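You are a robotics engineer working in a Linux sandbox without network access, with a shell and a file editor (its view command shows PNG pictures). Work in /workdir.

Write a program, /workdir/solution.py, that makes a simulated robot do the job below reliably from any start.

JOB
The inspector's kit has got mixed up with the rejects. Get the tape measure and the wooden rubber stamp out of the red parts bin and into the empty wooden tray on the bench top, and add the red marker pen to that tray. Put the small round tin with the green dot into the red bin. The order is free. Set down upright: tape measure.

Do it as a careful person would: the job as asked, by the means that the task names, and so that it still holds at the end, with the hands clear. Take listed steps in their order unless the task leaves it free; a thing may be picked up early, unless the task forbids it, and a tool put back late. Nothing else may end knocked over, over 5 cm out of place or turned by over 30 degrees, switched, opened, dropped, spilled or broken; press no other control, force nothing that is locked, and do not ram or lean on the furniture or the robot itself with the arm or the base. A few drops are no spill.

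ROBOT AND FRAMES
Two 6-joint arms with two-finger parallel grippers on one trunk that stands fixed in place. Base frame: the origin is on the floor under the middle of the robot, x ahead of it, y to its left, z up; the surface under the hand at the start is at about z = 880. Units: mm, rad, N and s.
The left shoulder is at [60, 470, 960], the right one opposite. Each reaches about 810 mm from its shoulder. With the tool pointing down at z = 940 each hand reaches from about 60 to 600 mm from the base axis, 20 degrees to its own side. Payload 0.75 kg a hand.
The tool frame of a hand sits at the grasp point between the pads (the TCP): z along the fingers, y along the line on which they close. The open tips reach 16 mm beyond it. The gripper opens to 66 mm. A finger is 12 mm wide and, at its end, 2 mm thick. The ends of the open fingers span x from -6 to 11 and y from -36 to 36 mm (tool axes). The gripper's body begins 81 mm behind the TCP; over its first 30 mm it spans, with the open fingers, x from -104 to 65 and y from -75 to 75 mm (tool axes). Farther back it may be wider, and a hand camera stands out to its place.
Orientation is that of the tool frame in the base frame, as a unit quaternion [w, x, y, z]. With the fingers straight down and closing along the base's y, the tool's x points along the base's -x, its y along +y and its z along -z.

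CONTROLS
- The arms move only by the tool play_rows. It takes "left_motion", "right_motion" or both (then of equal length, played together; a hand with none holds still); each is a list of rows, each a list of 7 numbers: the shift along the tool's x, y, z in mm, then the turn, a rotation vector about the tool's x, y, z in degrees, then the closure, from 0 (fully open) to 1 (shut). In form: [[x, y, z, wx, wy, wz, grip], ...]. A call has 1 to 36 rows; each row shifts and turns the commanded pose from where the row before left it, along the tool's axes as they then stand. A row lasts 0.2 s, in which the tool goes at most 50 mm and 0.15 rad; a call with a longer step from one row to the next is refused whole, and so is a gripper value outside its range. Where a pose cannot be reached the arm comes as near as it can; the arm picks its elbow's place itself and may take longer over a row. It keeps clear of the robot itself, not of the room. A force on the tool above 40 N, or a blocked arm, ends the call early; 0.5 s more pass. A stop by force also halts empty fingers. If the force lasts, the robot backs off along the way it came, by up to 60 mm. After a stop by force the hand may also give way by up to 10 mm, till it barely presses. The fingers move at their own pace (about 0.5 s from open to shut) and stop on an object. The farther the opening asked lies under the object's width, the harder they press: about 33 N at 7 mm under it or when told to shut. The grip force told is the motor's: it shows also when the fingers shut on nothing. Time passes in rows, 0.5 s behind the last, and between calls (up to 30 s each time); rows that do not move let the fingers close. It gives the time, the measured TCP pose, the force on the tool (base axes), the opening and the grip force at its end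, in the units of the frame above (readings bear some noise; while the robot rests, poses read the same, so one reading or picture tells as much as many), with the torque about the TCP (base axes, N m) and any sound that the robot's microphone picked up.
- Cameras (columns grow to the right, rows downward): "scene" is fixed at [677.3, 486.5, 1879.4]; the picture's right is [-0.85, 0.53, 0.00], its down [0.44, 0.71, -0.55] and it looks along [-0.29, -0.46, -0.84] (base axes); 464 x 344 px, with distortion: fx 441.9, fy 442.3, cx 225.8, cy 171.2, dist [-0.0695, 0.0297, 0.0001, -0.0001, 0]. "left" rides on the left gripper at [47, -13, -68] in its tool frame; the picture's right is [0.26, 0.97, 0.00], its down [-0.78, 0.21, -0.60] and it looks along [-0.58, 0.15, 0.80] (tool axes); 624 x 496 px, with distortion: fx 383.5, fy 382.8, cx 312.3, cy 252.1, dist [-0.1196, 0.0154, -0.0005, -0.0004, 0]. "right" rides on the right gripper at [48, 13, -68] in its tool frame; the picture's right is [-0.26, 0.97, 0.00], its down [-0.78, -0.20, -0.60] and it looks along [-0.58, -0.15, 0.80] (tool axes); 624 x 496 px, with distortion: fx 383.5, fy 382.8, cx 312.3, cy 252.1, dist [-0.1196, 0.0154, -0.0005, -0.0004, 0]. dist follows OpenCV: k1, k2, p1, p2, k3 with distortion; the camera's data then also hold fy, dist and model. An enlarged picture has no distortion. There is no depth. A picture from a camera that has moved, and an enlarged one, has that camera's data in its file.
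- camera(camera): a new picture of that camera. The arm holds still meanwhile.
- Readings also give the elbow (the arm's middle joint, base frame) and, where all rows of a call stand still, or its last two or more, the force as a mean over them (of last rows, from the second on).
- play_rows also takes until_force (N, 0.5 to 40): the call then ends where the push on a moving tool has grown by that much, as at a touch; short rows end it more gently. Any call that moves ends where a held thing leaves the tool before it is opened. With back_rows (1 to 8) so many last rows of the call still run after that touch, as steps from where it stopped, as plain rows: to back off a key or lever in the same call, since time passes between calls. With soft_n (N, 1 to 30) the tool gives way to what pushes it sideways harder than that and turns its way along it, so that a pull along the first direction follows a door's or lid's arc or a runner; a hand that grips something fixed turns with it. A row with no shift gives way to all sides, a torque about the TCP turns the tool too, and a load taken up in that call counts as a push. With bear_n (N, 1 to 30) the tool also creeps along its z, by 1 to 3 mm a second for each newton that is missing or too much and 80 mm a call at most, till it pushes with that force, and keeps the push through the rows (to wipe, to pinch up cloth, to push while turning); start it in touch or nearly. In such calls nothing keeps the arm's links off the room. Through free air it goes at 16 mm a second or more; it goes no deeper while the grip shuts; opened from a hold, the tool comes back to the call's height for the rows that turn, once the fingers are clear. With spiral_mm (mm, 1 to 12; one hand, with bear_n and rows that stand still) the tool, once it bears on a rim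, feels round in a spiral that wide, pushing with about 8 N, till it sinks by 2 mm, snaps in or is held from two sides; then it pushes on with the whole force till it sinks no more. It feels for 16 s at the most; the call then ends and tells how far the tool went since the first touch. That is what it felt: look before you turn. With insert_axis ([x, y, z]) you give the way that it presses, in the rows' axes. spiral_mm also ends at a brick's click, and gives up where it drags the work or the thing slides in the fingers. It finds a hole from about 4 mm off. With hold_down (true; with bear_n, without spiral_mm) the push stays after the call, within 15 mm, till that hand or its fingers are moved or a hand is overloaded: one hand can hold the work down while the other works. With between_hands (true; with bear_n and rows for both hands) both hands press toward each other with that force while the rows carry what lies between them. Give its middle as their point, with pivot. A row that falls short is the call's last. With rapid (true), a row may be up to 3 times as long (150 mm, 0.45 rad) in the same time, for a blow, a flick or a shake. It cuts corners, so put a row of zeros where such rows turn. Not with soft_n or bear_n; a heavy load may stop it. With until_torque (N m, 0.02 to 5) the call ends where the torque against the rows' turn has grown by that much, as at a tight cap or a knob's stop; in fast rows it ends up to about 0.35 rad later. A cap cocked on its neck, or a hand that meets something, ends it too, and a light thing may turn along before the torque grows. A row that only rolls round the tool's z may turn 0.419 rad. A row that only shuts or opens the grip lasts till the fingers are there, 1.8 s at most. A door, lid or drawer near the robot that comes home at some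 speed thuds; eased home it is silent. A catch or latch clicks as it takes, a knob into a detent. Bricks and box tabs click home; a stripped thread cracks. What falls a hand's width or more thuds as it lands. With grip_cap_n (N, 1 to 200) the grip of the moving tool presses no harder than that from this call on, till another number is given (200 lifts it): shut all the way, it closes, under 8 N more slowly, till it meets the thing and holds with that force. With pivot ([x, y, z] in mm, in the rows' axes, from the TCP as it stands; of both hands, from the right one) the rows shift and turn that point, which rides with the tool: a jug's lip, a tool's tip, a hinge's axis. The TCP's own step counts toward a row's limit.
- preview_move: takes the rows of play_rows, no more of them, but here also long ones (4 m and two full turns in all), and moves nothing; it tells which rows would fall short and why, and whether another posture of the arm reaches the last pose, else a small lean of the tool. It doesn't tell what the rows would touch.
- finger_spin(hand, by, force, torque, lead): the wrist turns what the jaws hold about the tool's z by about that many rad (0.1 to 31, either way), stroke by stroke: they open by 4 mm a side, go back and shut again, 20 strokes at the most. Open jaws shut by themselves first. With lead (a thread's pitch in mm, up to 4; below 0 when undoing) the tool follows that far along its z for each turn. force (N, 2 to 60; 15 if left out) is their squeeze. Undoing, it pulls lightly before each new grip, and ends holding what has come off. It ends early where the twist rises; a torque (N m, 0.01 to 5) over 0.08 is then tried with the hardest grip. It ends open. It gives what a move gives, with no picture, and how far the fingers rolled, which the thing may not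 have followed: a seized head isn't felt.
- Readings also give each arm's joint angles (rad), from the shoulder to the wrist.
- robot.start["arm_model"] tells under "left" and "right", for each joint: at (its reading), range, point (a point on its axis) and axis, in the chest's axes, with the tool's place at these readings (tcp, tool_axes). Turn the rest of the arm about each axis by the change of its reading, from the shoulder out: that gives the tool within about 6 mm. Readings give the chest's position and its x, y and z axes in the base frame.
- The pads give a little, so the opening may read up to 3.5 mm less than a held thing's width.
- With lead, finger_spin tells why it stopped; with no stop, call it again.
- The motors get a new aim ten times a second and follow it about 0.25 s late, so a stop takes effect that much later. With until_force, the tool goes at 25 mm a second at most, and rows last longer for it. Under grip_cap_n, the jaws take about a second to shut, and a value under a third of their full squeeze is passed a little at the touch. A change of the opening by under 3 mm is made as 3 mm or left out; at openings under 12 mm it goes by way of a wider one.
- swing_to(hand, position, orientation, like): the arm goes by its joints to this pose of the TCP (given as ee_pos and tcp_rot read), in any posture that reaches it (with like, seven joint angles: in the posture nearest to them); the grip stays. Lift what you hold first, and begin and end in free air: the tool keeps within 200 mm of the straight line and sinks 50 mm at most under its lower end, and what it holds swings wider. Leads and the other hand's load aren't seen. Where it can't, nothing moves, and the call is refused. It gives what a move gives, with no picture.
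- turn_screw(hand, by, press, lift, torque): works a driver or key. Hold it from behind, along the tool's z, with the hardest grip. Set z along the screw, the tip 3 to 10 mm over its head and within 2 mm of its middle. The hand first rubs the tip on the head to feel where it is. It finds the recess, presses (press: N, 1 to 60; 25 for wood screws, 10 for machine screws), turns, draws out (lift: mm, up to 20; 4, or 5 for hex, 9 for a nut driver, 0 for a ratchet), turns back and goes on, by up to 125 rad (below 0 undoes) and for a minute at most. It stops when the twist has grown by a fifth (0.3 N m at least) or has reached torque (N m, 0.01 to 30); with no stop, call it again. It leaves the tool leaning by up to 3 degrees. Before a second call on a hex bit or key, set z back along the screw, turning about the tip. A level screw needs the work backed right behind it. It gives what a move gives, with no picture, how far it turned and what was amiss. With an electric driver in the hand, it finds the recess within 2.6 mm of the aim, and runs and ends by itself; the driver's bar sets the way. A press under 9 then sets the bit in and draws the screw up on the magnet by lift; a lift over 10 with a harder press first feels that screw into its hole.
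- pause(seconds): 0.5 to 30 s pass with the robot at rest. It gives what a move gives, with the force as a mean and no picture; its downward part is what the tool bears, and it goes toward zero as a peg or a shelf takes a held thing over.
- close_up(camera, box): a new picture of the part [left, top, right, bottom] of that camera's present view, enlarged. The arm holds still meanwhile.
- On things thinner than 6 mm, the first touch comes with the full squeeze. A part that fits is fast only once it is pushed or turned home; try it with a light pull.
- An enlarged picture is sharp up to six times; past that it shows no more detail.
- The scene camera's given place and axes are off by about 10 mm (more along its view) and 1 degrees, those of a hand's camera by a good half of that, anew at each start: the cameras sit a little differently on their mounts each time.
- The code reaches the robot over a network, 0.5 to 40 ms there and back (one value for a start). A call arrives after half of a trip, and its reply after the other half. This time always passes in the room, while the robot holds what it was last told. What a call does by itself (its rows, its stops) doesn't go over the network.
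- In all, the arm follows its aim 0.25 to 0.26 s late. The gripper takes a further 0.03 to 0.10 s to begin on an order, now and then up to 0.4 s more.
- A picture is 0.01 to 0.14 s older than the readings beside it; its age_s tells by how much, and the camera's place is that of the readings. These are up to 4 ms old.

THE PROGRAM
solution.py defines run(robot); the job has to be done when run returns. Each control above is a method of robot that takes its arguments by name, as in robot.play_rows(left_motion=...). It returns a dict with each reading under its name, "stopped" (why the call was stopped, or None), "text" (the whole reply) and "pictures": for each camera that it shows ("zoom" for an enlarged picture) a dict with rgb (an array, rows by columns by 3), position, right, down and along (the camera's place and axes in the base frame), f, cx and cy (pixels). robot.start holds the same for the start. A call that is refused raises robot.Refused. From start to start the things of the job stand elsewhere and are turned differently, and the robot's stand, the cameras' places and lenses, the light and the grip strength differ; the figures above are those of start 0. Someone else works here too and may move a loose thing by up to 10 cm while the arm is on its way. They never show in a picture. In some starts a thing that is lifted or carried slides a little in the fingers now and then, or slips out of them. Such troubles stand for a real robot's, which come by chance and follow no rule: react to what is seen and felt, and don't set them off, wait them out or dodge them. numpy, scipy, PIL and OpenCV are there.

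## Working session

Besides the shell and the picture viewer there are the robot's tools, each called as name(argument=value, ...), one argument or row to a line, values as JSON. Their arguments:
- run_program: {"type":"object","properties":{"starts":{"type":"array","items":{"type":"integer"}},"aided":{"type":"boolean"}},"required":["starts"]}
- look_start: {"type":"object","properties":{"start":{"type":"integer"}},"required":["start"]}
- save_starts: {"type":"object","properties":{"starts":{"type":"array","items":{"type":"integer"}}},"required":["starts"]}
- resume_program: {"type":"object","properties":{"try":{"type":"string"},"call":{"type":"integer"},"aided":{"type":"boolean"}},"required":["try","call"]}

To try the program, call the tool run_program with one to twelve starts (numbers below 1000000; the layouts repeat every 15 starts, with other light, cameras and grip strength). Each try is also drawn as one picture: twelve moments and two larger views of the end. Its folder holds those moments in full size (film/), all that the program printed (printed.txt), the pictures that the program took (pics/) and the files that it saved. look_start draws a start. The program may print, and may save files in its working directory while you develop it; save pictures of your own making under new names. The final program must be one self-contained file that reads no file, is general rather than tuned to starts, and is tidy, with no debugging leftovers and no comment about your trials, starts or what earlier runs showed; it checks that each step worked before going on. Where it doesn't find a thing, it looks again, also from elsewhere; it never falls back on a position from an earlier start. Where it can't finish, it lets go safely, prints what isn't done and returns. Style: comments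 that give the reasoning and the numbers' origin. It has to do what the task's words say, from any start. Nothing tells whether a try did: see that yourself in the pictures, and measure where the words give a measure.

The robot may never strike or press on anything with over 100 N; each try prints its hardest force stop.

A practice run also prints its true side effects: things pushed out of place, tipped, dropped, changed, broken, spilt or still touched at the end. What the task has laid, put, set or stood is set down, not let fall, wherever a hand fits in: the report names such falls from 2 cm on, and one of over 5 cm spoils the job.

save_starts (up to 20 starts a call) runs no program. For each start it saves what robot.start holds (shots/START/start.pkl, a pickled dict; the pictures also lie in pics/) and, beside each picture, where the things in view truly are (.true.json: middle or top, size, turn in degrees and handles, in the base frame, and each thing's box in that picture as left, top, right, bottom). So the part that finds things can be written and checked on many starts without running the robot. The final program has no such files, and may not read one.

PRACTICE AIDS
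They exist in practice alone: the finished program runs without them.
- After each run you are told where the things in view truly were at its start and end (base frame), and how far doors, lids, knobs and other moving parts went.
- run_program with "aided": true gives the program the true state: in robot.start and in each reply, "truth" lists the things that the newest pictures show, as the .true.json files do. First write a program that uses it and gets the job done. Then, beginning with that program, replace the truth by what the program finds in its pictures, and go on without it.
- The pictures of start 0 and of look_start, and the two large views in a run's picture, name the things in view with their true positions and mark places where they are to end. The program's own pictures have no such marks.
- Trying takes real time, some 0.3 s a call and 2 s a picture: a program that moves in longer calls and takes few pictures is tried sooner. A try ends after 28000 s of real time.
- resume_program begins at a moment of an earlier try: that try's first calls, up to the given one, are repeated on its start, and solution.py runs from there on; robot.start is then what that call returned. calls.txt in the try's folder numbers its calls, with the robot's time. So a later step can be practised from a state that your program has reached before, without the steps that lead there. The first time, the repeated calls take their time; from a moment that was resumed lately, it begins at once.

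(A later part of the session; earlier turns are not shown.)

run_program(
  starts=[15,16,17,18,19,20,26,29],
  aided=true,
)

```text
start 15: the program ran to its end; ended at 408 s after 231 calls; force stops 6, the hardest at 40 N; side effects: none; picture: runs/012_start15/film.png
truly, at the start (base frame, mm): tape measure middle [380.0, 70.0, 917.0], turned -90.0 degrees; wooden tray top [449.0, -99.0, 884.0], turned 91.0 degrees; rubber stamp middle [465.0, 70.0, 923.0], turned -90.0 degrees; marker pen middle [453.0, -427.0, 889.0], turned 83.0 degrees; green-dot desiccant tin middle [296.0, 277.0, 887.0], turned -125.0 degrees; reject bin top [420.0, 70.0, 884.0], turned -90.0 degrees; empty wooden tray middle [449.0, -99.0, 893.0], turned 91.0 degrees; bench scale tare button middle [562.0, 370.0, 944.0], slid to -0.0 (shut 0.0, open 2.0); reject bin middle [420.0, 70.0, 942.0], turned -90.0 degrees; left bench drawer middle [399.0, 450.0, 752.0], slid to 0.0 (shut 0.0, open 360.0)
truly, at the end (base frame, mm): tape measure middle [462.0, -73.0, 922.0], turned 1.0 degrees; wooden tray top [449.0, -99.0, 884.0], turned 91.0 degrees; rubber stamp middle [374.0, -86.0, 928.0], turned 178.0 degrees; marker pen middle [450.0, -124.0, 898.0], turned 1.0 degrees; green-dot desiccant tin middle [419.0, 85.0, 891.0], turned -32.0 degrees; reject bin top [420.0, 70.0, 884.0], turned -90.0 degrees; bench scale tare button middle [562.0, 370.0, 944.0], slid to -0.0 (shut 0.0, open 2.0); brass cartridge middle [592.0, -300.0, 897.0], turned 3.0 degrees; brass cartridge middle [592.0, -560.0, 893.0], turned 3.0 degrees; brass cartridge middle [613.0, -560.0, 893.0], turned 3.0 degrees; left bench drawer middle [399.0, 450.0, 752.0], slid to 0.0 (shut 0.0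, open 360.0); right bench drawer middle [399.0, -450.0, 752.0], slid to 0.0 (shut 0.0, open 360.0); metal frame middle [700.0, -300.0, 1045.0], turned -90.0 degrees; brass cartridge middle [614.0, -300.0, 897.0], turned 3.0 degrees; brass cartridge middle [635.0, -300.0, 897.0], turned 3.0 degrees; brass cartridge middle [635.0, -560.0, 893.0], turned 3.0 degrees
truly, parts that move: bench scale tare button slides from 0 (shut) to 2 (open) mm: -0 at the start, -0 to -0 on the way, -0 at the end; left bench drawer slides from 0 (shut) to 360 (open) mm: 0 at the start, 0 to 0 on the way, 0 at the end; right bench drawer slides from 0 (shut) to 360 (open) mm: 0 at the start, 0 to 0 on the way, 0 at the end
the rubber stamp is not where it was
the tape measure is not where it was
the tape measure is not where it was

start 16: the program ran to its end; ended at 307 s after 174 calls; force stops 0; side effects: tape measure tipped; picture: runs/012_start16/film.png
truly, at the start (base frame, mm): tape measure middle [430.0, 120.0, 917.0], turned -90.0 degrees; wooden tray top [399.0, -90.0, 884.0], turned 89.0 degrees; rubber stamp middle [515.0, 120.0, 923.0], turned -90.0 degrees; marker pen middle [409.0, -300.0, 889.0], turned 69.0 degrees; green-dot desiccant tin middle [434.0, 305.0, 887.0], turned -132.0 degrees; reject bin top [470.0, 120.0, 884.0], turned -90.0 degrees; reject bin middle [470.0, 120.0, 942.0], turned -90.0 degrees; empty wooden tray middle [399.0, -90.0, 893.0], turned 89.0 degrees; brass cartridge middle [642.0, -510.0, 893.0], turned 3.0 degrees; right bench drawer middle [449.0, -400.0, 752.0], slid to 0.0 (shut 0.0, open 360.0); brass cartridge middle [664.0, -510.0, 893.0], turned 3.0 degrees
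truly, at the end (base frame, mm): tape measure middle [393.0, 115.0, 900.0], turned -111.0 degrees; wooden tray top [399.0, -90.0, 884.0], turned 89.0 degrees; rubber stamp middle [386.0, -61.0, 928.0], turned -172.0 degrees; marker pen middle [394.0, -111.0, 898.0], turned 179.0 degrees; green-dot desiccant tin middle [482.0, 102.0, 891.0], turned 162.0 degrees; reject bin top [470.0, 120.0, 884.0], turned -90.0 degrees; bench scale tare button middle [611.0, 420.0, 944.0], slid to -0.0 (shut 0.0, open 2.0); reject bin middle [470.0, 120.0, 942.0], turned -90.0 degrees; brass cartridge middle [642.0, -510.0, 893.0], turned 3.0 degrees; right bench drawer middle [449.0, -400.0, 752.0], slid to 0.0 (shut 0.0, open 360.0); left bench drawer middle [449.0, 500.0, 752.0], slid to 0.0 (shut 0.0, open 360.0); brass cartridge middle [664.0, -510.0, 893.0], turned 3.0 degrees
truly, parts that move: right bench drawer slides from 0 (shut) to 360 (open) mm: 0 at the start, 0 to 0 on the way, 0 at the end; bench scale tare button slides from 0 (shut) to 2 (open) mm: -0 at the start, -0 to -0 on the way, -0 at the end; left bench drawer slides from 0 (shut) to 360 (open) mm: 0 at the start, 0 to 0 on the way, 0 at the end
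the marker pen lies otherwise than planned for
the tape measure slipped out of the fingers
the tape measure is not where it was
Not done: the tape measure was not seen in the tray.

start 17: the program ran to its end; ended at 248 s after 155 calls; force stops 4, the hardest at 40 N; side effects: none; picture: runs/012_start17/film.png
truly, at the start (base frame, mm): tape measure middle [380.0, 120.0, 917.0], turned -90.0 degrees; wooden tray top [395.0, -69.0, 884.0], turned 76.0 degrees; rubber stamp middle [465.0, 120.0, 923.0], turned -90.0 degrees; marker pen middle [305.0, -327.0, 889.0], turned -4.0 degrees; green-dot desiccant tin middle [329.0, 369.0, 887.0], turned -78.0 degrees; reject bin top [420.0, 120.0, 884.0], turned -90.0 degrees; bench scale tare button middle [561.0, 420.0, 944.0], slid to -0.0 (shut 0.0, open 2.0); brass cartridge middle [592.0, -510.0, 893.0], turned 3.0 degrees; brass cartridge middle [614.0, -510.0, 893.0], turned 3.0 degrees; left bench drawer middle [399.0, 500.0, 752.0], slid to 0.0 (shut 0.0, open 360.0); right bench drawer middle [399.0, -400.0, 752.0], slid to 0.0 (shut 0.0, open 360.0); brass cartridge middle [635.0, -510.0, 893.0], turned 3.0 degrees; reject bin middle [420.0, 120.0, 942.0], turned -90.0 degrees; brass cartridge middle [657.0, -510.0, 893.0], turned 3.0 degrees
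truly, at the end (base frame, mm): tape measure middle [356.0, -37.0, 922.0], turned -29.0 degrees; wooden tray top [395.0, -69.0, 884.0], turned 76.0 degrees; rubber stamp middle [445.0, -56.0, 928.0], turned -166.0 degrees; marker pen middle [394.0, -94.0, 898.0], turned -13.0 degrees; green-dot desiccant tin middle [420.0, 106.0, 891.0], turned 177.0 degrees; reject bin top [417.0, 121.0, 884.0], turned -90.0 degrees; bench scale tare button middle [561.0, 420.0, 944.0], slid to -0.0 (shut 0.0, open 2.0); brass cartridge middle [592.0, -510.0, 893.0], turned 3.0 degrees; brass cartridge middle [614.0, -510.0, 893.0], turned 3.0 degrees; reject bin middle [417.0, 121.0, 942.0], turned -90.0 degrees; right bench drawer middle [399.0, -400.0, 752.0], slid to 0.0 (shut 0.0, open 360.0); left bench drawer middle [399.0, 500.0, 752.0], slid to 0.0 (shut 0.0, open 360.0); brass cartridge middle [592.0, -250.0, 897.0], turned 3.0 degrees; brass cartridge middle [635.0, -510.0, 893.0], turned 3.0 degrees; brass cartridge middle [657.0, -510.0, 893.0], turned 3.0 degrees; metal frame middle [700.0, -250.0, 1045.0], turned -90.0 degrees
truly, parts that move: bench scale tare button slides from 0 (shut) to 2 (open) mm: -0 at the start, -0 to -0 on the way, -0 at the end; left bench drawer slides from 0 (shut) to 360 (open) mm: 0 at the start, 0 to 0 on the way, 0 at the end; right bench drawer slides from 0 (shut) to 360 (open) mm: 0 at the start, 0 to 0 on the way, 0 at the end

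start 18: the program ran to its end; ended at 296 s after 181 calls; force stops 5, the hardest at 40 N; side effects: none; picture: runs/012_start18/film.png
truly, at the start (base frame, mm): tape measure middle [380.0, 70.0, 917.0], turned -90.0 degrees; wooden tray top [420.0, -130.0, 884.0], turned -90.0 degrees; rubber stamp middle [465.0, 70.0, 923.0], turned -90.0 degrees; marker pen middle [496.0, -314.0, 889.0], turned -75.0 degrees; green-dot desiccant tin middle [304.0, 302.0, 887.0], turned -57.0 degrees; reject bin top [420.0, 70.0, 884.0], turned -90.0 degrees; bench scale tare button middle [561.0, 370.0, 944.0], slid to -0.0 (shut 0.0, open 2.0); brass cartridge middle [592.0, -560.0, 893.0], turned 3.0 degrees; left bench drawer middle [399.0, 450.0, 752.0], slid to 0.0 (shut 0.0, open 360.0); brass cartridge middle [614.0, -560.0, 893.0], turned 3.0 degrees; right bench drawer middle [399.0, -450.0, 752.0], slid to 0.0 (shut 0.0, open 360.0); brass cartridge middle [592.0, -300.0, 897.0], turned 3.0 degrees; metal frame middle [700.0, -300.0, 1045.0], turned -90.0 degrees; brass cartridge middle [635.0, -560.0, 893.0], turned 3.0 degrees; lot card middle [600.0, 640.0, 881.0], turned -90.0 degrees; brass cartridge middle [614.0, -300.0, 897.0], turned 3.0 degrees
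truly, at the end (base frame, mm): tape measure middle [440.0, -97.0, 922.0], turned -179.0 degrees; wooden tray top [420.0, -130.0, 884.0], turned -90.0 degrees; rubber stamp middle [346.0, -92.0, 928.0], turned 174.0 degrees; marker pen middle [424.0, -146.0, 898.0], turned 0.0 degrees; green-dot desiccant tin middle [416.0, 46.0, 891.0], turned -47.0 degrees; reject bin top [417.0, 69.0, 884.0], turned -90.0 degrees; bench scale tare button middle [561.0, 370.0, 944.0], slid to -0.0 (shut 0.0, open 2.0); brass cartridge middle [592.0, -300.0, 897.0], turned 3.0 degrees; brass cartridge middle [592.0, -560.0, 893.0], turned 3.0 degrees; brass cartridge middle [614.0, -560.0, 893.0], turned 3.0 degrees; metal frame middle [700.0, -300.0, 1045.0], turned -90.0 degrees; left bench drawer middle [399.0, 450.0, 752.0], slid to 0.0 (shut 0.0, open 360.0); right bench drawer middle [399.0, -450.0, 752.0], slid to 0.0 (shut 0.0, open 360.0); brass cartridge middle [614.0, -300.0, 897.0], turned 3.0 degrees; brass cartridge middle [635.0, -300.0, 897.0], turned 3.0 degrees; brass cartridge middle [635.0, -560.0, 893.0], turned 3.0 degrees
truly, parts that move: bench scale tare button slides from 0 (shut) to 2 (open) mm: -0 at the start, -0 to -0 on the way, -0 at the end; left bench drawer slides from 0 (shut) to 360 (open) mm: 0 at the start, 0 to 0 on the way, 0 at the end; right bench drawer slides from 0 (shut) to 360 (open) mm: 0 at the start, 0 to 0 on the way, 0 at the end
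the tin is not between the fingers

start 19: the program ran to its end; ended at 282 s after 158 calls; force stops 0; side effects: none; picture: runs/012_start19/film.png
truly, at the start (base frame, mm): tape measure middle [380.0, 70.0, 917.0], turned -90.0 degrees; wooden tray top [409.0, -111.0, 884.0], turned 99.0 degrees; rubber stamp middle [465.0, 70.0, 923.0], turned -90.0 degrees; marker pen middle [432.0, -421.0, 889.0], turned 138.0 degrees; green-dot desiccant tin middle [342.0, 317.0, 887.0], turned 131.0 degrees; reject bin top [420.0, 70.0, 884.0], turned -90.0 degrees; empty wooden tray middle [409.0, -111.0, 893.0], turned 99.0 degrees; bench scale tare button middle [562.0, 370.0, 944.0], slid to -0.0 (shut 0.0, open 2.0); reject bin middle [420.0, 70.0, 942.0], turned -90.0 degrees; left bench drawer middle [399.0, 450.0, 752.0], slid to 0.0 (shut 0.0, open 360.0)
truly, at the end (base frame, mm): tape measure middle [450.0, -77.0, 922.0], turned -156.0 degrees; wooden tray top [409.0, -111.0, 884.0], turned 99.0 degrees; rubber stamp middle [359.0, -87.0, 928.0], turned -172.0 degrees; marker pen middle [399.0, -135.0, 897.0], turned -170.0 degrees; green-dot desiccant tin middle [421.0, 55.0, 891.0], turned 45.0 degrees; reject bin top [420.0, 70.0, 884.0], turned -90.0 degrees; bench scale tare button middle [562.0, 370.0, 944.0], slid to -0.0 (shut 0.0, open 2.0); brass cartridge middle [592.0, -300.0, 897.0], turned 3.0 degrees; brass cartridge middle [592.0, -560.0, 893.0], turned 3.0 degrees; brass cartridge middle [613.0, -560.0, 893.0], turned 3.0 degrees; left bench drawer middle [399.0, 450.0, 752.0], slid to 0.0 (shut 0.0, open 360.0); right bench drawer middle [399.0, -450.0, 752.0], slid to 0.0 (shut 0.0, open 360.0); metal frame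 middle [700.0, -300.0, 1045.0], turned -90.0 degrees; brass cartridge middle [614.0, -300.0, 897.0], turned 3.0 degrees; brass cartridge middle [635.0, -300.0, 897.0], turned 3.0 degrees; brass cartridge middle [635.0, -560.0, 893.0], turned 3.0 degrees
truly, parts that move: bench scale tare button slides from 0 (shut) to 2 (open) mm: -0 at the start, -0 to -0 on the way, -0 at the end; left bench drawer slides from 0 (shut) to 360 (open) mm: 0 at the start, 0 to 0 on the way, 0 at the end; right bench drawer slides from 0 (shut) to 360 (open) mm: 0 at the start, 0 to 0 on the way, 0 at the end
the fingers missed the marker pen

start 20: the program ran to its end; ended at 239 s after 140 calls; force stops 0; side effects: none; picture: runs/012_start20/film.png
truly, at the start (base frame, mm): tape measure middle [430.0, 120.0, 917.0], turned -90.0 degrees; wooden tray top [418.0, -54.0, 884.0], turned 95.0 degrees; rubber stamp middle [515.0, 120.0, 923.0], turned -90.0 degrees; marker pen middle [497.0, -292.0, 889.0], turned -57.0 degrees; green-dot desiccant tin middle [374.0, 389.0, 887.0], turned -42.0 degrees; reject bin middle [470.0, 120.0, 942.0], turned -90.0 degrees; empty wooden tray middle [418.0, -54.0, 893.0], turned 95.0 degrees; brass cartridge middle [642.0, -510.0, 893.0], turned 3.0 degrees; right bench drawer middle [449.0, -400.0, 752.0], slid to 0.0 (shut 0.0, open 360.0)
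truly, at the end (base frame, mm): tape measure middle [354.0, -33.0, 922.0], turned 6.0 degrees; wooden tray top [418.0, -58.0, 884.0], turned 95.0 degrees; rubber stamp middle [446.0, -25.0, 928.0], turned -172.0 degrees; marker pen middle [422.0, -81.0, 898.0], turned 4.0 degrees; green-dot desiccant tin middle [470.0, 102.0, 891.0], turned -144.0 degrees; reject bin top [470.0, 120.0, 884.0], turned -90.0 degrees; bench scale tare button middle [611.0, 420.0, 944.0], slid to -0.0 (shut 0.0, open 2.0); brass cartridge middle [642.0, -510.0, 893.0], turned 3.0 degrees; reject bin middle [470.0, 120.0, 942.0], turned -90.0 degrees; right bench drawer middle [449.0, -400.0, 752.0], slid to 0.0 (shut 0.0, open 360.0); left bench drawer middle [449.0, 500.0, 752.0], slid to 0.0 (shut 0.0, open 360.0); brass cartridge middle [664.0, -510.0, 893.0], turned 3.0 degrees; brass cartridge middle [642.0, -250.0, 897.0], turned 3.0 degrees; brass cartridge middle [685.0, -510.0, 893.0], turned 3.0 degrees
truly, parts that move: right bench drawer slides from 0 (shut) to 360 (open) mm: 0 at the start, 0 to 0 on the way, 0 at the end; bench scale tare button slides from 0 (shut) to 2 (open) mm: -0 at the start, -0 to -0 on the way, -0 at the end; left bench drawer slides from 0 (shut) to 360 (open) mm: 0 at the start, 0 to 0 on the way, 0 at the end

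start 26: the program ran to its end; ended at 249 s after 154 calls; force stops 5, the hardest at 40 N; side effects: none; picture: runs/012_start26/film.png
truly, at the start (base frame, mm): tape measure middle [380.0, 70.0, 917.0], turned -90.0 degrees; wooden tray top [351.0, -192.0, 884.0], turned 146.0 degrees; rubber stamp middle [465.0, 70.0, 923.0], turned -90.0 degrees; marker pen middle [457.0, -427.0, 889.0], turned 97.0 degrees; green-dot desiccant tin middle [446.0, 283.0, 887.0], turned -27.0 degrees; empty wooden tray middle [351.0, -192.0, 893.0], turned 146.0 degrees; bench scale tare button middle [562.0, 370.0, 944.0], slid to -0.0 (shut 0.0, open 2.0); reject bin middle [420.0, 70.0, 942.0], turned -90.0 degrees; left bench drawer middle [399.0, 450.0, 752.0], slid to 0.0 (shut 0.0, open 360.0)
truly, at the end (base frame, mm): tape measure middle [297.0, -215.0, 922.0], turned 56.0 degrees; wooden tray top [351.0, -194.0, 884.0], turned 145.0 degrees; rubber stamp middle [358.0, -126.0, 928.0], turned -140.0 degrees; marker pen middle [368.0, -209.0, 898.0], turned -125.0 degrees; green-dot desiccant tin middle [405.0, 45.0, 891.0], turned -61.0 degrees; reject bin top [420.0, 70.0, 884.0], turned -90.0 degrees; bench scale tare button middle [562.0, 370.0, 944.0], slid to -0.0 (shut 0.0, open 2.0); empty wooden tray middle [351.0, -194.0, 893.0], turned 145.0 degrees; brass cartridge middle [592.0, -300.0, 897.0], turned 3.0 degrees; brass cartridge middle [592.0, -560.0, 893.0], turned 3.0 degrees; brass cartridge middle [613.0, -560.0, 893.0], turned 3.0 degrees; metal frame middle [700.0, -300.0, 1045.0], turned -90.0 degrees; right bench drawer middle [399.0, -450.0, 752.0], slid to 0.0 (shut 0.0, open 360.0); left bench drawer middle [399.0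, 450.0, 752.0], slid to 0.0 (shut 0.0, open 360.0); brass cartridge middle [614.0, -300.0, 897.0], turned 3.0 degrees; brass cartridge middle [635.0, -300.0, 897.0], turned 3.0 degrees
truly, parts that move: bench scale tare button slides from 0 (shut) to 2 (open) mm: -0 at the start, -0 to -0 on the way, -0 at the end; left bench drawer slides from 0 (shut) to 360 (open) mm: 0 at the start, 0 to 0 on the way, 0 at the end; right bench drawer slides from 0 (shut) to 360 (open) mm: 0 at the start, 0 to 0 on the way, 0 at the end

start 29: the program ran to its end; ended at 331 s after 186 calls; force stops 0; side effects: none; picture: runs/012_start29/film.png
truly, at the start (base frame, mm): tape measure middle [380.0, 70.0, 917.0], turned -90.0 degrees; wooden tray top [377.0, -188.0, 884.0], turned -68.0 degrees; rubber stamp middle [465.0, 70.0, 923.0], turned -90.0 degrees; marker pen middle [314.0, -380.0, 889.0], turned 32.0 degrees; green-dot desiccant tin middle [343.0, 364.0, 887.0], turned -27.0 degrees; empty wooden tray middle [377.0, -188.0, 893.0], turned -68.0 degrees; reject bin middle [420.0, 70.0, 942.0], turned -90.0 degrees; bench scale tare button middle [561.0, 370.0, 944.0], slid to -0.0 (shut 0.0, open 2.0); left bench drawer middle [399.0, 450.0, 752.0], slid to 0.0 (shut 0.0, open 360.0)
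truly, at the end (base frame, mm): tape measure middle [327.0, -182.0, 922.0], turned 21.0 degrees; wooden tray top [377.0, -188.0, 884.0], turned -68.0 degrees; rubber stamp middle [315.0, -75.0, 919.0], turned -102.0 degrees; marker pen middle [388.0, -211.0, 898.0], turned 22.0 degrees; green-dot desiccant tin middle [417.0, 89.0, 891.0], turned 48.0 degrees; reject bin top [415.0, 74.0, 884.0], turned -90.0 degrees; bench scale tare button middle [561.0, 370.0, 944.0], slid to -0.0 (shut 0.0, open 2.0); empty wooden tray middle [377.0, -188.0, 893.0], turned -68.0 degrees; brass cartridge middle [592.0, -300.0, 897.0], turned 3.0 degrees; brass cartridge middle [592.0, -560.0, 893.0], turned 3.0 degrees; brass cartridge middle [614.0, -560.0, 893.0], turned 3.0 degrees; left bench drawer middle [399.0, 450.0, 752.0], slid to 0.0 (shut 0.0, open 360.0); right bench drawer middle [399.0, -450.0, 752.0], slid to 0.0 (shut 0.0, open 360.0); metal frame middle [700.0, -300.0, 1045.0], turned -90.0 degrees; brass cartridge middle [614.0, -300.0, 897.0], turned 3.0 degrees; brass cartridge middle [635.0, -300.0, 897.0], turned 3.0 degrees
truly, parts that move: bench scale tare button slides from 0 (shut) to 2 (open) mm: -0 at the start, -0 to -0 on the way, -0 at the end; left bench drawer slides from 0 (shut) to 360 (open) mm: 0 at the start, 0 to 0 on the way, 0 at the end; right bench drawer slides from 0 (shut) to 360 (open) mm: 0 at the start, 0 to 0 on the way, 0 at the end
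the rubber stamp is not where it was
the rubber stamp is not where it was
the rubber stamp is not where it was
the rubber stamp is not where it was
the rubber stamp is not where it was
```

```bash
cd /workdir; ls; wc -l src/*.py dev/*.py; cat mk.sh
```

```text
__pycache__
dev
mk.sh
pics
runs
shots
solution.py
src
start0
viz
   137 src/10_head.py
   182 src/20_models.py
   196 src/30_view.py
   121 src/35_find.py
   249 src/40_world.py
   211 src/50_plan.py
   137 src/60_arm.py
   202 src/70_job.py
    23 dev/a1.py
     5 dev/a10.py
    29 dev/a11.py
    20 dev/a2.py
    18 dev/a3.py
    22 dev/a4.py
    18 dev/a5.py
    34 dev/a6.py
    16 dev/a7.py
    21 dev/a8.py
    19 dev/a9.py
  1172 dev/cat.py
    36 dev/common.py
    61 dev/fit_bin.py
    47 dev/fit_finger.py
    46 dev/fit_kin.py
    35 dev/fit_kin2.py
    81 dev/lib.py
     7 dev/ov.py
     9 dev/ov2.py
    13 dev/t1.py
     8 dev/t10.py
    16 dev/t11.py
     8 dev/t12.py
     8 dev/t13.py
    14 dev/t2.py
    30 dev/t3.py
    19 dev/t4.py
    22 dev/t5.py
    13 dev/t6.py
    14 dev/t7.py
    31 dev/t8.py
     6 dev/t9.py
    75 dev/trace.py
   116 dev/vis.py
  3547 total
#!/bin/bash
cd /workdir; if [ "$1" = final ]; then cat src/*.py > solution.py; else cat src/*.py dev/trace.py > solution.py; fi; python3 -m py_compile solution.py && wc -l solution.py
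```

```bash
cd /workdir; cat src/10_head.py src/20_models.py
```

```text
"""Sort the inspector's kit: tape measure, stamp and marker into the tray, tin into the bin.

The arms read their own pose some degrees off and the cameras sit loosely, so the program
first calibrates itself: each hand camera against its own fingers, and each arm against the
outlines of the bin and the tray. Things are found by fitting their shapes to colour maps.
Every pick and set-down is planned with a model of the hand, checked by a picture and by the
finger gap, and planned anew from fresh pictures whenever the scene is not as expected.

Units are mm, rad and N; poses are 4 x 4 matrices in the base frame.
"""
from collections import Counter, namedtuple
from copy import copy
from functools import reduce
from itertools import permutations

import cv2
import numpy as np
from scipy.spatial import ConvexHull
from scipy.spatial.transform import Rotation

BENCH_Z = 880.0  # given with the job; what is left of it goes into each arm's calibration
HANDS = ("left", "right")


# ---------------------------------------------------------------------------------- geometry

def rot(vector):
    return Rotation.from_rotvec(vector).as_matrix()


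def rotvec(matrix):
    return Rotation.from_matrix(matrix).as_rotvec()


def about(axis, angle):
    """Turn(s) about the x (0), y (1) or z (2) axis."""
    i, j = (axis + 1) % 3, (axis + 2) % 3
    turn = np.zeros(np.shape(angle) + (3, 3))
    turn[..., axis, axis] = 1
    turn[..., i, i] = turn[..., j, j] = np.cos(angle)
    turn[..., j, i] = np.sin(angle)
    turn[..., i, j] = -np.sin(angle)
    return turn


def pose(turn=np.eye(3), place=(0, 0, 0)):
    """Pose(s) from turn(s) and place(s), which are broadcast against each other."""
    result = np.zeros(np.broadcast_shapes(np.shape(turn)[:-2], np.shape(place)[:-1]) + (4, 4))
    result[..., :3, :3], result[..., :3, 3], result[..., 3, 3] = turn, place, 1
    return result


def flat_pose(x, y, z, yaw):
    return pose(about(2, yaw), np.stack(np.broadcast_arrays(x, y, z), -1))


def raised(poses, height):
    return flat_pose(0, 0, height, 0) @ poses


def apply(poses, points):
    return points @ np.swapaxes(poses[..., :3, :3], -1, -2) + poses[..., None, :3, 3]


def inv(poses):
    return np.linalg.inv(poses)


def yaw_of(poses):
    return np.arctan2(poses[..., 1, 0], poses[..., 0, 0])


def distance(a, b):
    return np.linalg.norm(a[..., :3, 3] - b[..., :3, 3], axis=-1)


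def angle_between(a, b):
    return np.linalg.norm(rotvec(a[:3, :3].T @ b[:3, :3]))


def combinations(*axes):
    """Every combination of the axes' values, as one flat array for each axis."""
    return [a.ravel() for a in np.meshgrid(*axes, indexing="ij")]


def ramp(value, low, high):
    return np.clip((value - low) / (high - low), 0, 1)


class Solid:
    """A convex body, with the colour that it shows in pictures."""

    def __init__(self, corners, colour=None):
        self.hull = ConvexHull(np.asarray(corners, float))
        self.corners = self.hull.points[self.hull.vertices]
        self.planes = np.unique(self.hull.equations.round(4), axis=0)
        self.colour = colour

    def gap(self, points):
        """Distance of points from the body: below 0 inside, on the safe side near edges."""
        return (points @ self.planes[:, :3].T + self.planes[:, 3]).max(-1)

    def skin(self, count):
        """Points spread evenly over the surface (steps of the plastic number's powers)."""
        faces = self.hull.points[self.hull.simplices]
        a, b = faces[:, 1] - faces[:, 0], faces[:, 2] - faces[:, 0]
        area = np.cumsum(np.linalg.norm(np.cross(a, b), axis=1))
        k = np.arange(count) + 0.5
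        i = np.searchsorted(area, k / count * area[-1])
        uv = k[:, None] * [0.7548777, 0.5698403] % 1
        uv = np.where(uv.sum(1, keepdims=True) > 1, 1 - uv, uv)
        return faces[i, 0] + uv[:, :1] * a[i] + uv[:, 1:] * b[i]

    def shell(self, spacing):
        """Corners and surface points, about that far apart."""
        return np.vstack([self.corners, self.skin(int(self.hull.area / spacing ** 2))])


def box(xs, ys, zs):
    return np.stack(combinations(xs, ys, zs), 1)


def circle(radius, count=16):
    angle = np.arange(count) * 2 * np.pi / count
    return radius * np.c_[np.cos(angle), np.sin(angle)]


def lathe(*profile):
    """Corners of a body turned about z, from (radius, z) pairs."""
    return np.array([[x, y, z] for radius, z in profile for x, y in circle(radius)])


def slab(outline, ys):
    """Corners of an outline in the x-z plane, drawn out along y."""
    return np.array([[x, y, z] for x, z in outline for y in ys])


# ------------------------------------------------------------------------------------ shapes
# All sizes were measured in calibrated pictures. A thing's frame lies in the middle of its
# foot, with x along its length.

def bin_shape():
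    """235 x 150 x 125, 3 mm walls that taper downward, the front (-x) cut down to 71."""
    def corner(sx, sy, z, degrees, inset=0.0):
        half_x, half_y = 112.7 + 5.0 * z / 125, 72.2 + 3.1 * z / 125
        a = np.radians(degrees)
        return [sx * (half_x - 5 + (5 - inset) * np.cos(a)),
                sy * (half_y - 5 + (5 - inset) * np.sin(a)), z]

    both, arc = (-1, 1), (0, 45, 90)
    walls = [[corner(sx, sy, z, a) for sx in both for sy in both for z in (3, 4) for a in arc],
             [corner(1, sy, z, a) for sy in both for z in (3, 125) for a in arc],
             [corner(-1, sy, z, a) for sy in both for z in (3, 71) for a in arc],
             box((104, 114), (-68, 68), (107, 119))]  # the lip inside the back wall
    for sy in both:
        walls.append([corner(sx, sy, z, 90, inset)
                      for sx in both for z in (3, 125) for inset in (0, 3)])
        walls.append([corner(-1, sy, z, a) for z in (3, 125) for a in arc]
                     + [[corner(-1, sy, z, 0)[0], sy * 63, z] for z in (3, 125)])
    return [Solid(wall, "red") for wall in walls]


def tray_shape():
    """249 x 145 x 27; the floor reaches up to the tops of the thin ribs that cross it."""
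    x, y = 124.6, 72.7
    walls = [box((-x, x), (-y, y), (0, FLOORS["tray"]))]
    for s in (-1, 1):
        walls += [box((s * 118, s * x), (-y, y), (0, 27.3)),
                  box((-x, x), (s * 68, s * y), (0, 27.3))]
    return [Solid(wall, "wood") for wall in walls]


def rod(radius, start, end):
    return lathe((radius, start), (radius, end))[:, [2, 0, 1]] + [0, 0, 9]


FLOORS = {"bin": 4.0, "tray": 9.0}  # what things stand on, above the bench
INSIDE = {"bin": (110.0, 69.0), "tray": (118.0, 68.0)}  # half length and width at the floor
TAPE_SIDE = np.vstack([circle(33.5) + [-2, 33.5], [[-22, 0], [35, 0], [35, 30]]])
SHAPES = {
    "bin": bin_shape(),
    "tray": tray_shape(),
    "tape": [Solid(slab(TAPE_SIDE, (-16, 16)), "case"),
             Solid(slab(circle(24) + [-2, 33.5], (-17.5, -16)), "face"),
             Solid(slab(circle(24) + [-2, 33.5], (16, 17.5)), "face"),
             Solid(slab([(15, 64), (17, 66), (28, 56), (26, 54)], (-6, 6)), "face")],
    "stamp": [Solid(lathe((13.3, 52), (13.3, 69), (5, 78)), "knob"),
              Solid(lathe((6, 22), (6, 52)), "knob"),
              Solid(box((-31, 31), (-15, 15), (0, 22)), "block")],
    "pen": [Solid(rod(9, 20.5, 67.5), "cap"), Solid(rod(8.5, -61, 20.5), "barrel"),
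            Solid(rod(8, -67.5, -61), "cap")],
    "tin": [Solid(lathe((7.7, 13.8), (7.7, 14)), "dot"),
            Solid(lathe((26, 0), (26, 14)), "metal")],
}
MIDDLES = {name: (lambda corners: (corners.min(0) + corners.max(0)) / 2)(
    np.vstack([solid.corners for solid in shape])) for name, shape in SHAPES.items()}
# The equipment along the back of the bench, as keep-out boxes in the frame of the bin.
EQUIPMENT = [Solid(box((111, 450), (50, 600), (0, 190))),  # green can, scale
             Solid(box((205, 450), (-470, -270), (0, 340))),  # metal frame
             Solid(box((150, 450), (-900, 50), (0, 45)))]  # filled trays
BENCH_FRONT = -170.0  # in that frame too
LANDMARKS = ("bin", "tray")
LABELS = {"tape": "tape measure", "stamp": "rubber stamp", "pen": "marker pen", "tin": "tin"}

# The hand in the tool frame. The fingers were fitted to their outlines in the hand cameras,
# the rest was measured in close-ups of the scene camera.
FULL_GAP = 66.0
PAD = np.array([4.0, 0.0, 11.0])  # the middle between the pads, 5 mm behind the tips
HAND_BODY = np.vstack([Solid(corners).shell(9) for corners in (
    box((-20, 20), (-75, 75), (-105, -81)),  # rail
    box((-35, 35), (-45, 45), (-106, -102)),  # plate behind the rail
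    box((41, 65), (-22, 22), (-91, -69)),  # hand camera, on either side of the middle
    slab([(-22, -87), (-34, -87), (-110, -122), (-68, -142), (-22, -135)], (-21, 21)),  # bracket
    slab([(-101, -98), (-110, -122), (-72, -140), (-63, -116)], (-21, 21)),  # the block on it
    box((-35, 35), (-35, 35), (-230, -106)),  # motor and wrist
)])


def finger_corners(gap, root):
    """Both fingers, as wedges from the tips back to z = root: x from, x to, y from, y to."""
    tip = np.array([-0.8, 8.95, 0.15, 1.63])
    back = tip + (np.array([-17.2, 18.3, 4.6, 22.0]) - tip) * (16 - root) / 46
    return [np.vstack([box(e[:2], side * (gap / 2 + e[2:]), [z])
                       for e, z in ((tip, 16), (back, root))]) for side in (-1, 1)]


FINGER = np.vstack([Solid(corners).shell(7) for corners in (
    finger_corners(0, -30)[1],
    np.vstack([box((-17, 18), (4, 22), [-30]), box((-28, 28), (4, 24), [-58]),
               box((-22, 22), (4, 24), [-81])]),
)])


def hand_points(gap):
    finger = FINGER + [0, gap / 2, 0]
    return np.vstack([HAND_BODY, finger, finger * [1, -1, 1]])


# -------------------------------------------------------------------------------- kinematics
# Link lengths and ranges are those of robot.start["arm_model"]. The joints are: waist,
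# shoulder, elbow, forearm roll, wrist pitch, wrist roll. The left arm's turns are mirrored.

MIRROR = {"left": -1.0, "right": 1.0}
SHOULDER = {"left": np.array([60.0, 470.0, 960.0]), "right": np.array([60.0, -470.0, 960.0])}
UPPER_ARM, FOREARM, HAND_LENGTH = np.array([60.0, 0.0, 300.0]), 300.0, 199.7
# Stretched, the wrist is 606 from the shoulder; the rest is left for making up the arm's sag.
WRIST_REACH = 594.0
MAX_PITCH, MAX_ROLL = 2.12, 2.93  # the ranges, less room for joint offsets and friction


def forward(hand, q):
    s = MIRROR[hand]
    waist = about(2, s * q[0])
    forearm = waist @ about(1, q[1] + q[2])
    tool = forearm @ about(2, s * q[3]) @ about(1, q[4]) @ about(2, s * q[5])
    return pose(tool, SHOULDER[hand] + waist @ about(1, q[1]) @ UPPER_ARM
                + FOREARM * forearm[:, 2] + HAND_LENGTH * tool[:, 2])


def inverse(hand, tools):
    """Elbow-up joint angles for tool pose(s), and the wrist's distance from the shoulder."""
    s, upper = MIRROR[hand], np.linalg.norm(UPPER_ARM)
    bend = np.arctan2(UPPER_ARM[0], UPPER_ARM[2])
    wrist = tools[..., :3, 3] - HAND_LENGTH * tools[..., :3, 2] - SHOULDER[hand]
    reach = np.linalg.norm(wrist, axis=-1)
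    d = np.clip(reach, 50, upper + FOREARM - 0.01)
    waist = np.arctan2(wrist[..., 1], wrist[..., 0])
    shoulder = (np.arccos(wrist[..., 2] / reach) - bend
                - np.arccos((upper ** 2 + d ** 2 - FOREARM ** 2) / (2 * upper * d)))
    elbow = bend + np.arccos((d ** 2 - upper ** 2 - FOREARM ** 2) / (2 * upper * FOREARM))
    m = np.swapaxes(about(2, waist) @ about(1, shoulder + elbow), -1, -2) @ tools[..., :3, :3]
    return np.stack([s * waist, shoulder, elbow, s * np.arctan2(m[..., 1, 2], m[..., 0, 2]),
                     np.arccos(np.clip(m[..., 2, 2], -1, 1)),
                     s * np.arctan2(m[..., 2, 1], -m[..., 2, 0])], -1), reach


def reachable(hand, tools):
    q, reach = inverse(hand, tools)
    return (reach < WRIST_REACH) & (q[..., 4] < MAX_PITCH) & (np.abs(q[..., 5]) < MAX_ROLL)


def pointing_down(place, yaw, lean=0.0):
    """Tool pose(s) with the hand camera looking toward yaw and the fingers leaning that way."""
    return pose(about(2, yaw) @ about(1, np.pi - np.asarray(lean)), place)


def within_reach(hand, tool):
    """The pose, with the fingers leaned away from the shoulder as far as reaching it takes."""
    out = tool[:2, 3] - SHOULDER[hand][:2]
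    step = rot(np.array([out[1], -out[0], 0]) / np.linalg.norm(out) * 0.01)
    tool = tool.copy()
    for _ in range(80):
        q, reach = inverse(hand, tool)
        if reach < WRIST_REACH + 1 and q[4] < MAX_PITCH + 0.02:
            break
        tool[:3, :3] = step @ tool[:3, :3]
    return tool


def with_roll(hand, tool, roll):
    """The pose, turned about its own z so that the wrist's roll joint stands at roll."""
    return tool @ pose(about(2, MIRROR[hand] * (roll - inverse(hand, tool)[0][5])))


def path_between(hand, start, end, step=25.0):
    """Poses after start on a straight line to end. The roll goes by its joint, which cannot
    pass half a turn, and 0.12 rad a pose leaves room under a row's limit of 0.15."""
    rolls = inverse(hand, np.array([start, end]))[0][:, 5]
    axis = np.cross(start[:3, 2], end[:3, 2])
    swing = axis / (np.linalg.norm(axis) + 1e-9) * np.arccos(min(start[:3, 2] @ end[:3, 2], 1))
    count = int(max(distance(start, end) / step,
                    (abs(rolls[1] - rolls[0]) + np.linalg.norm(swing)) / 0.12)) + 1
    path = []
    for t in np.linspace(0, 1, count + 1)[1:]:
        tool = pose(rot(t * swing) @ start[:3, :3], (1 - t) * start[:3, 3] + t * end[:3, 3])
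        path.append(with_roll(hand, within_reach(hand, tool), (1 - t) * rolls[0] + t * rolls[1]))
    return path
```

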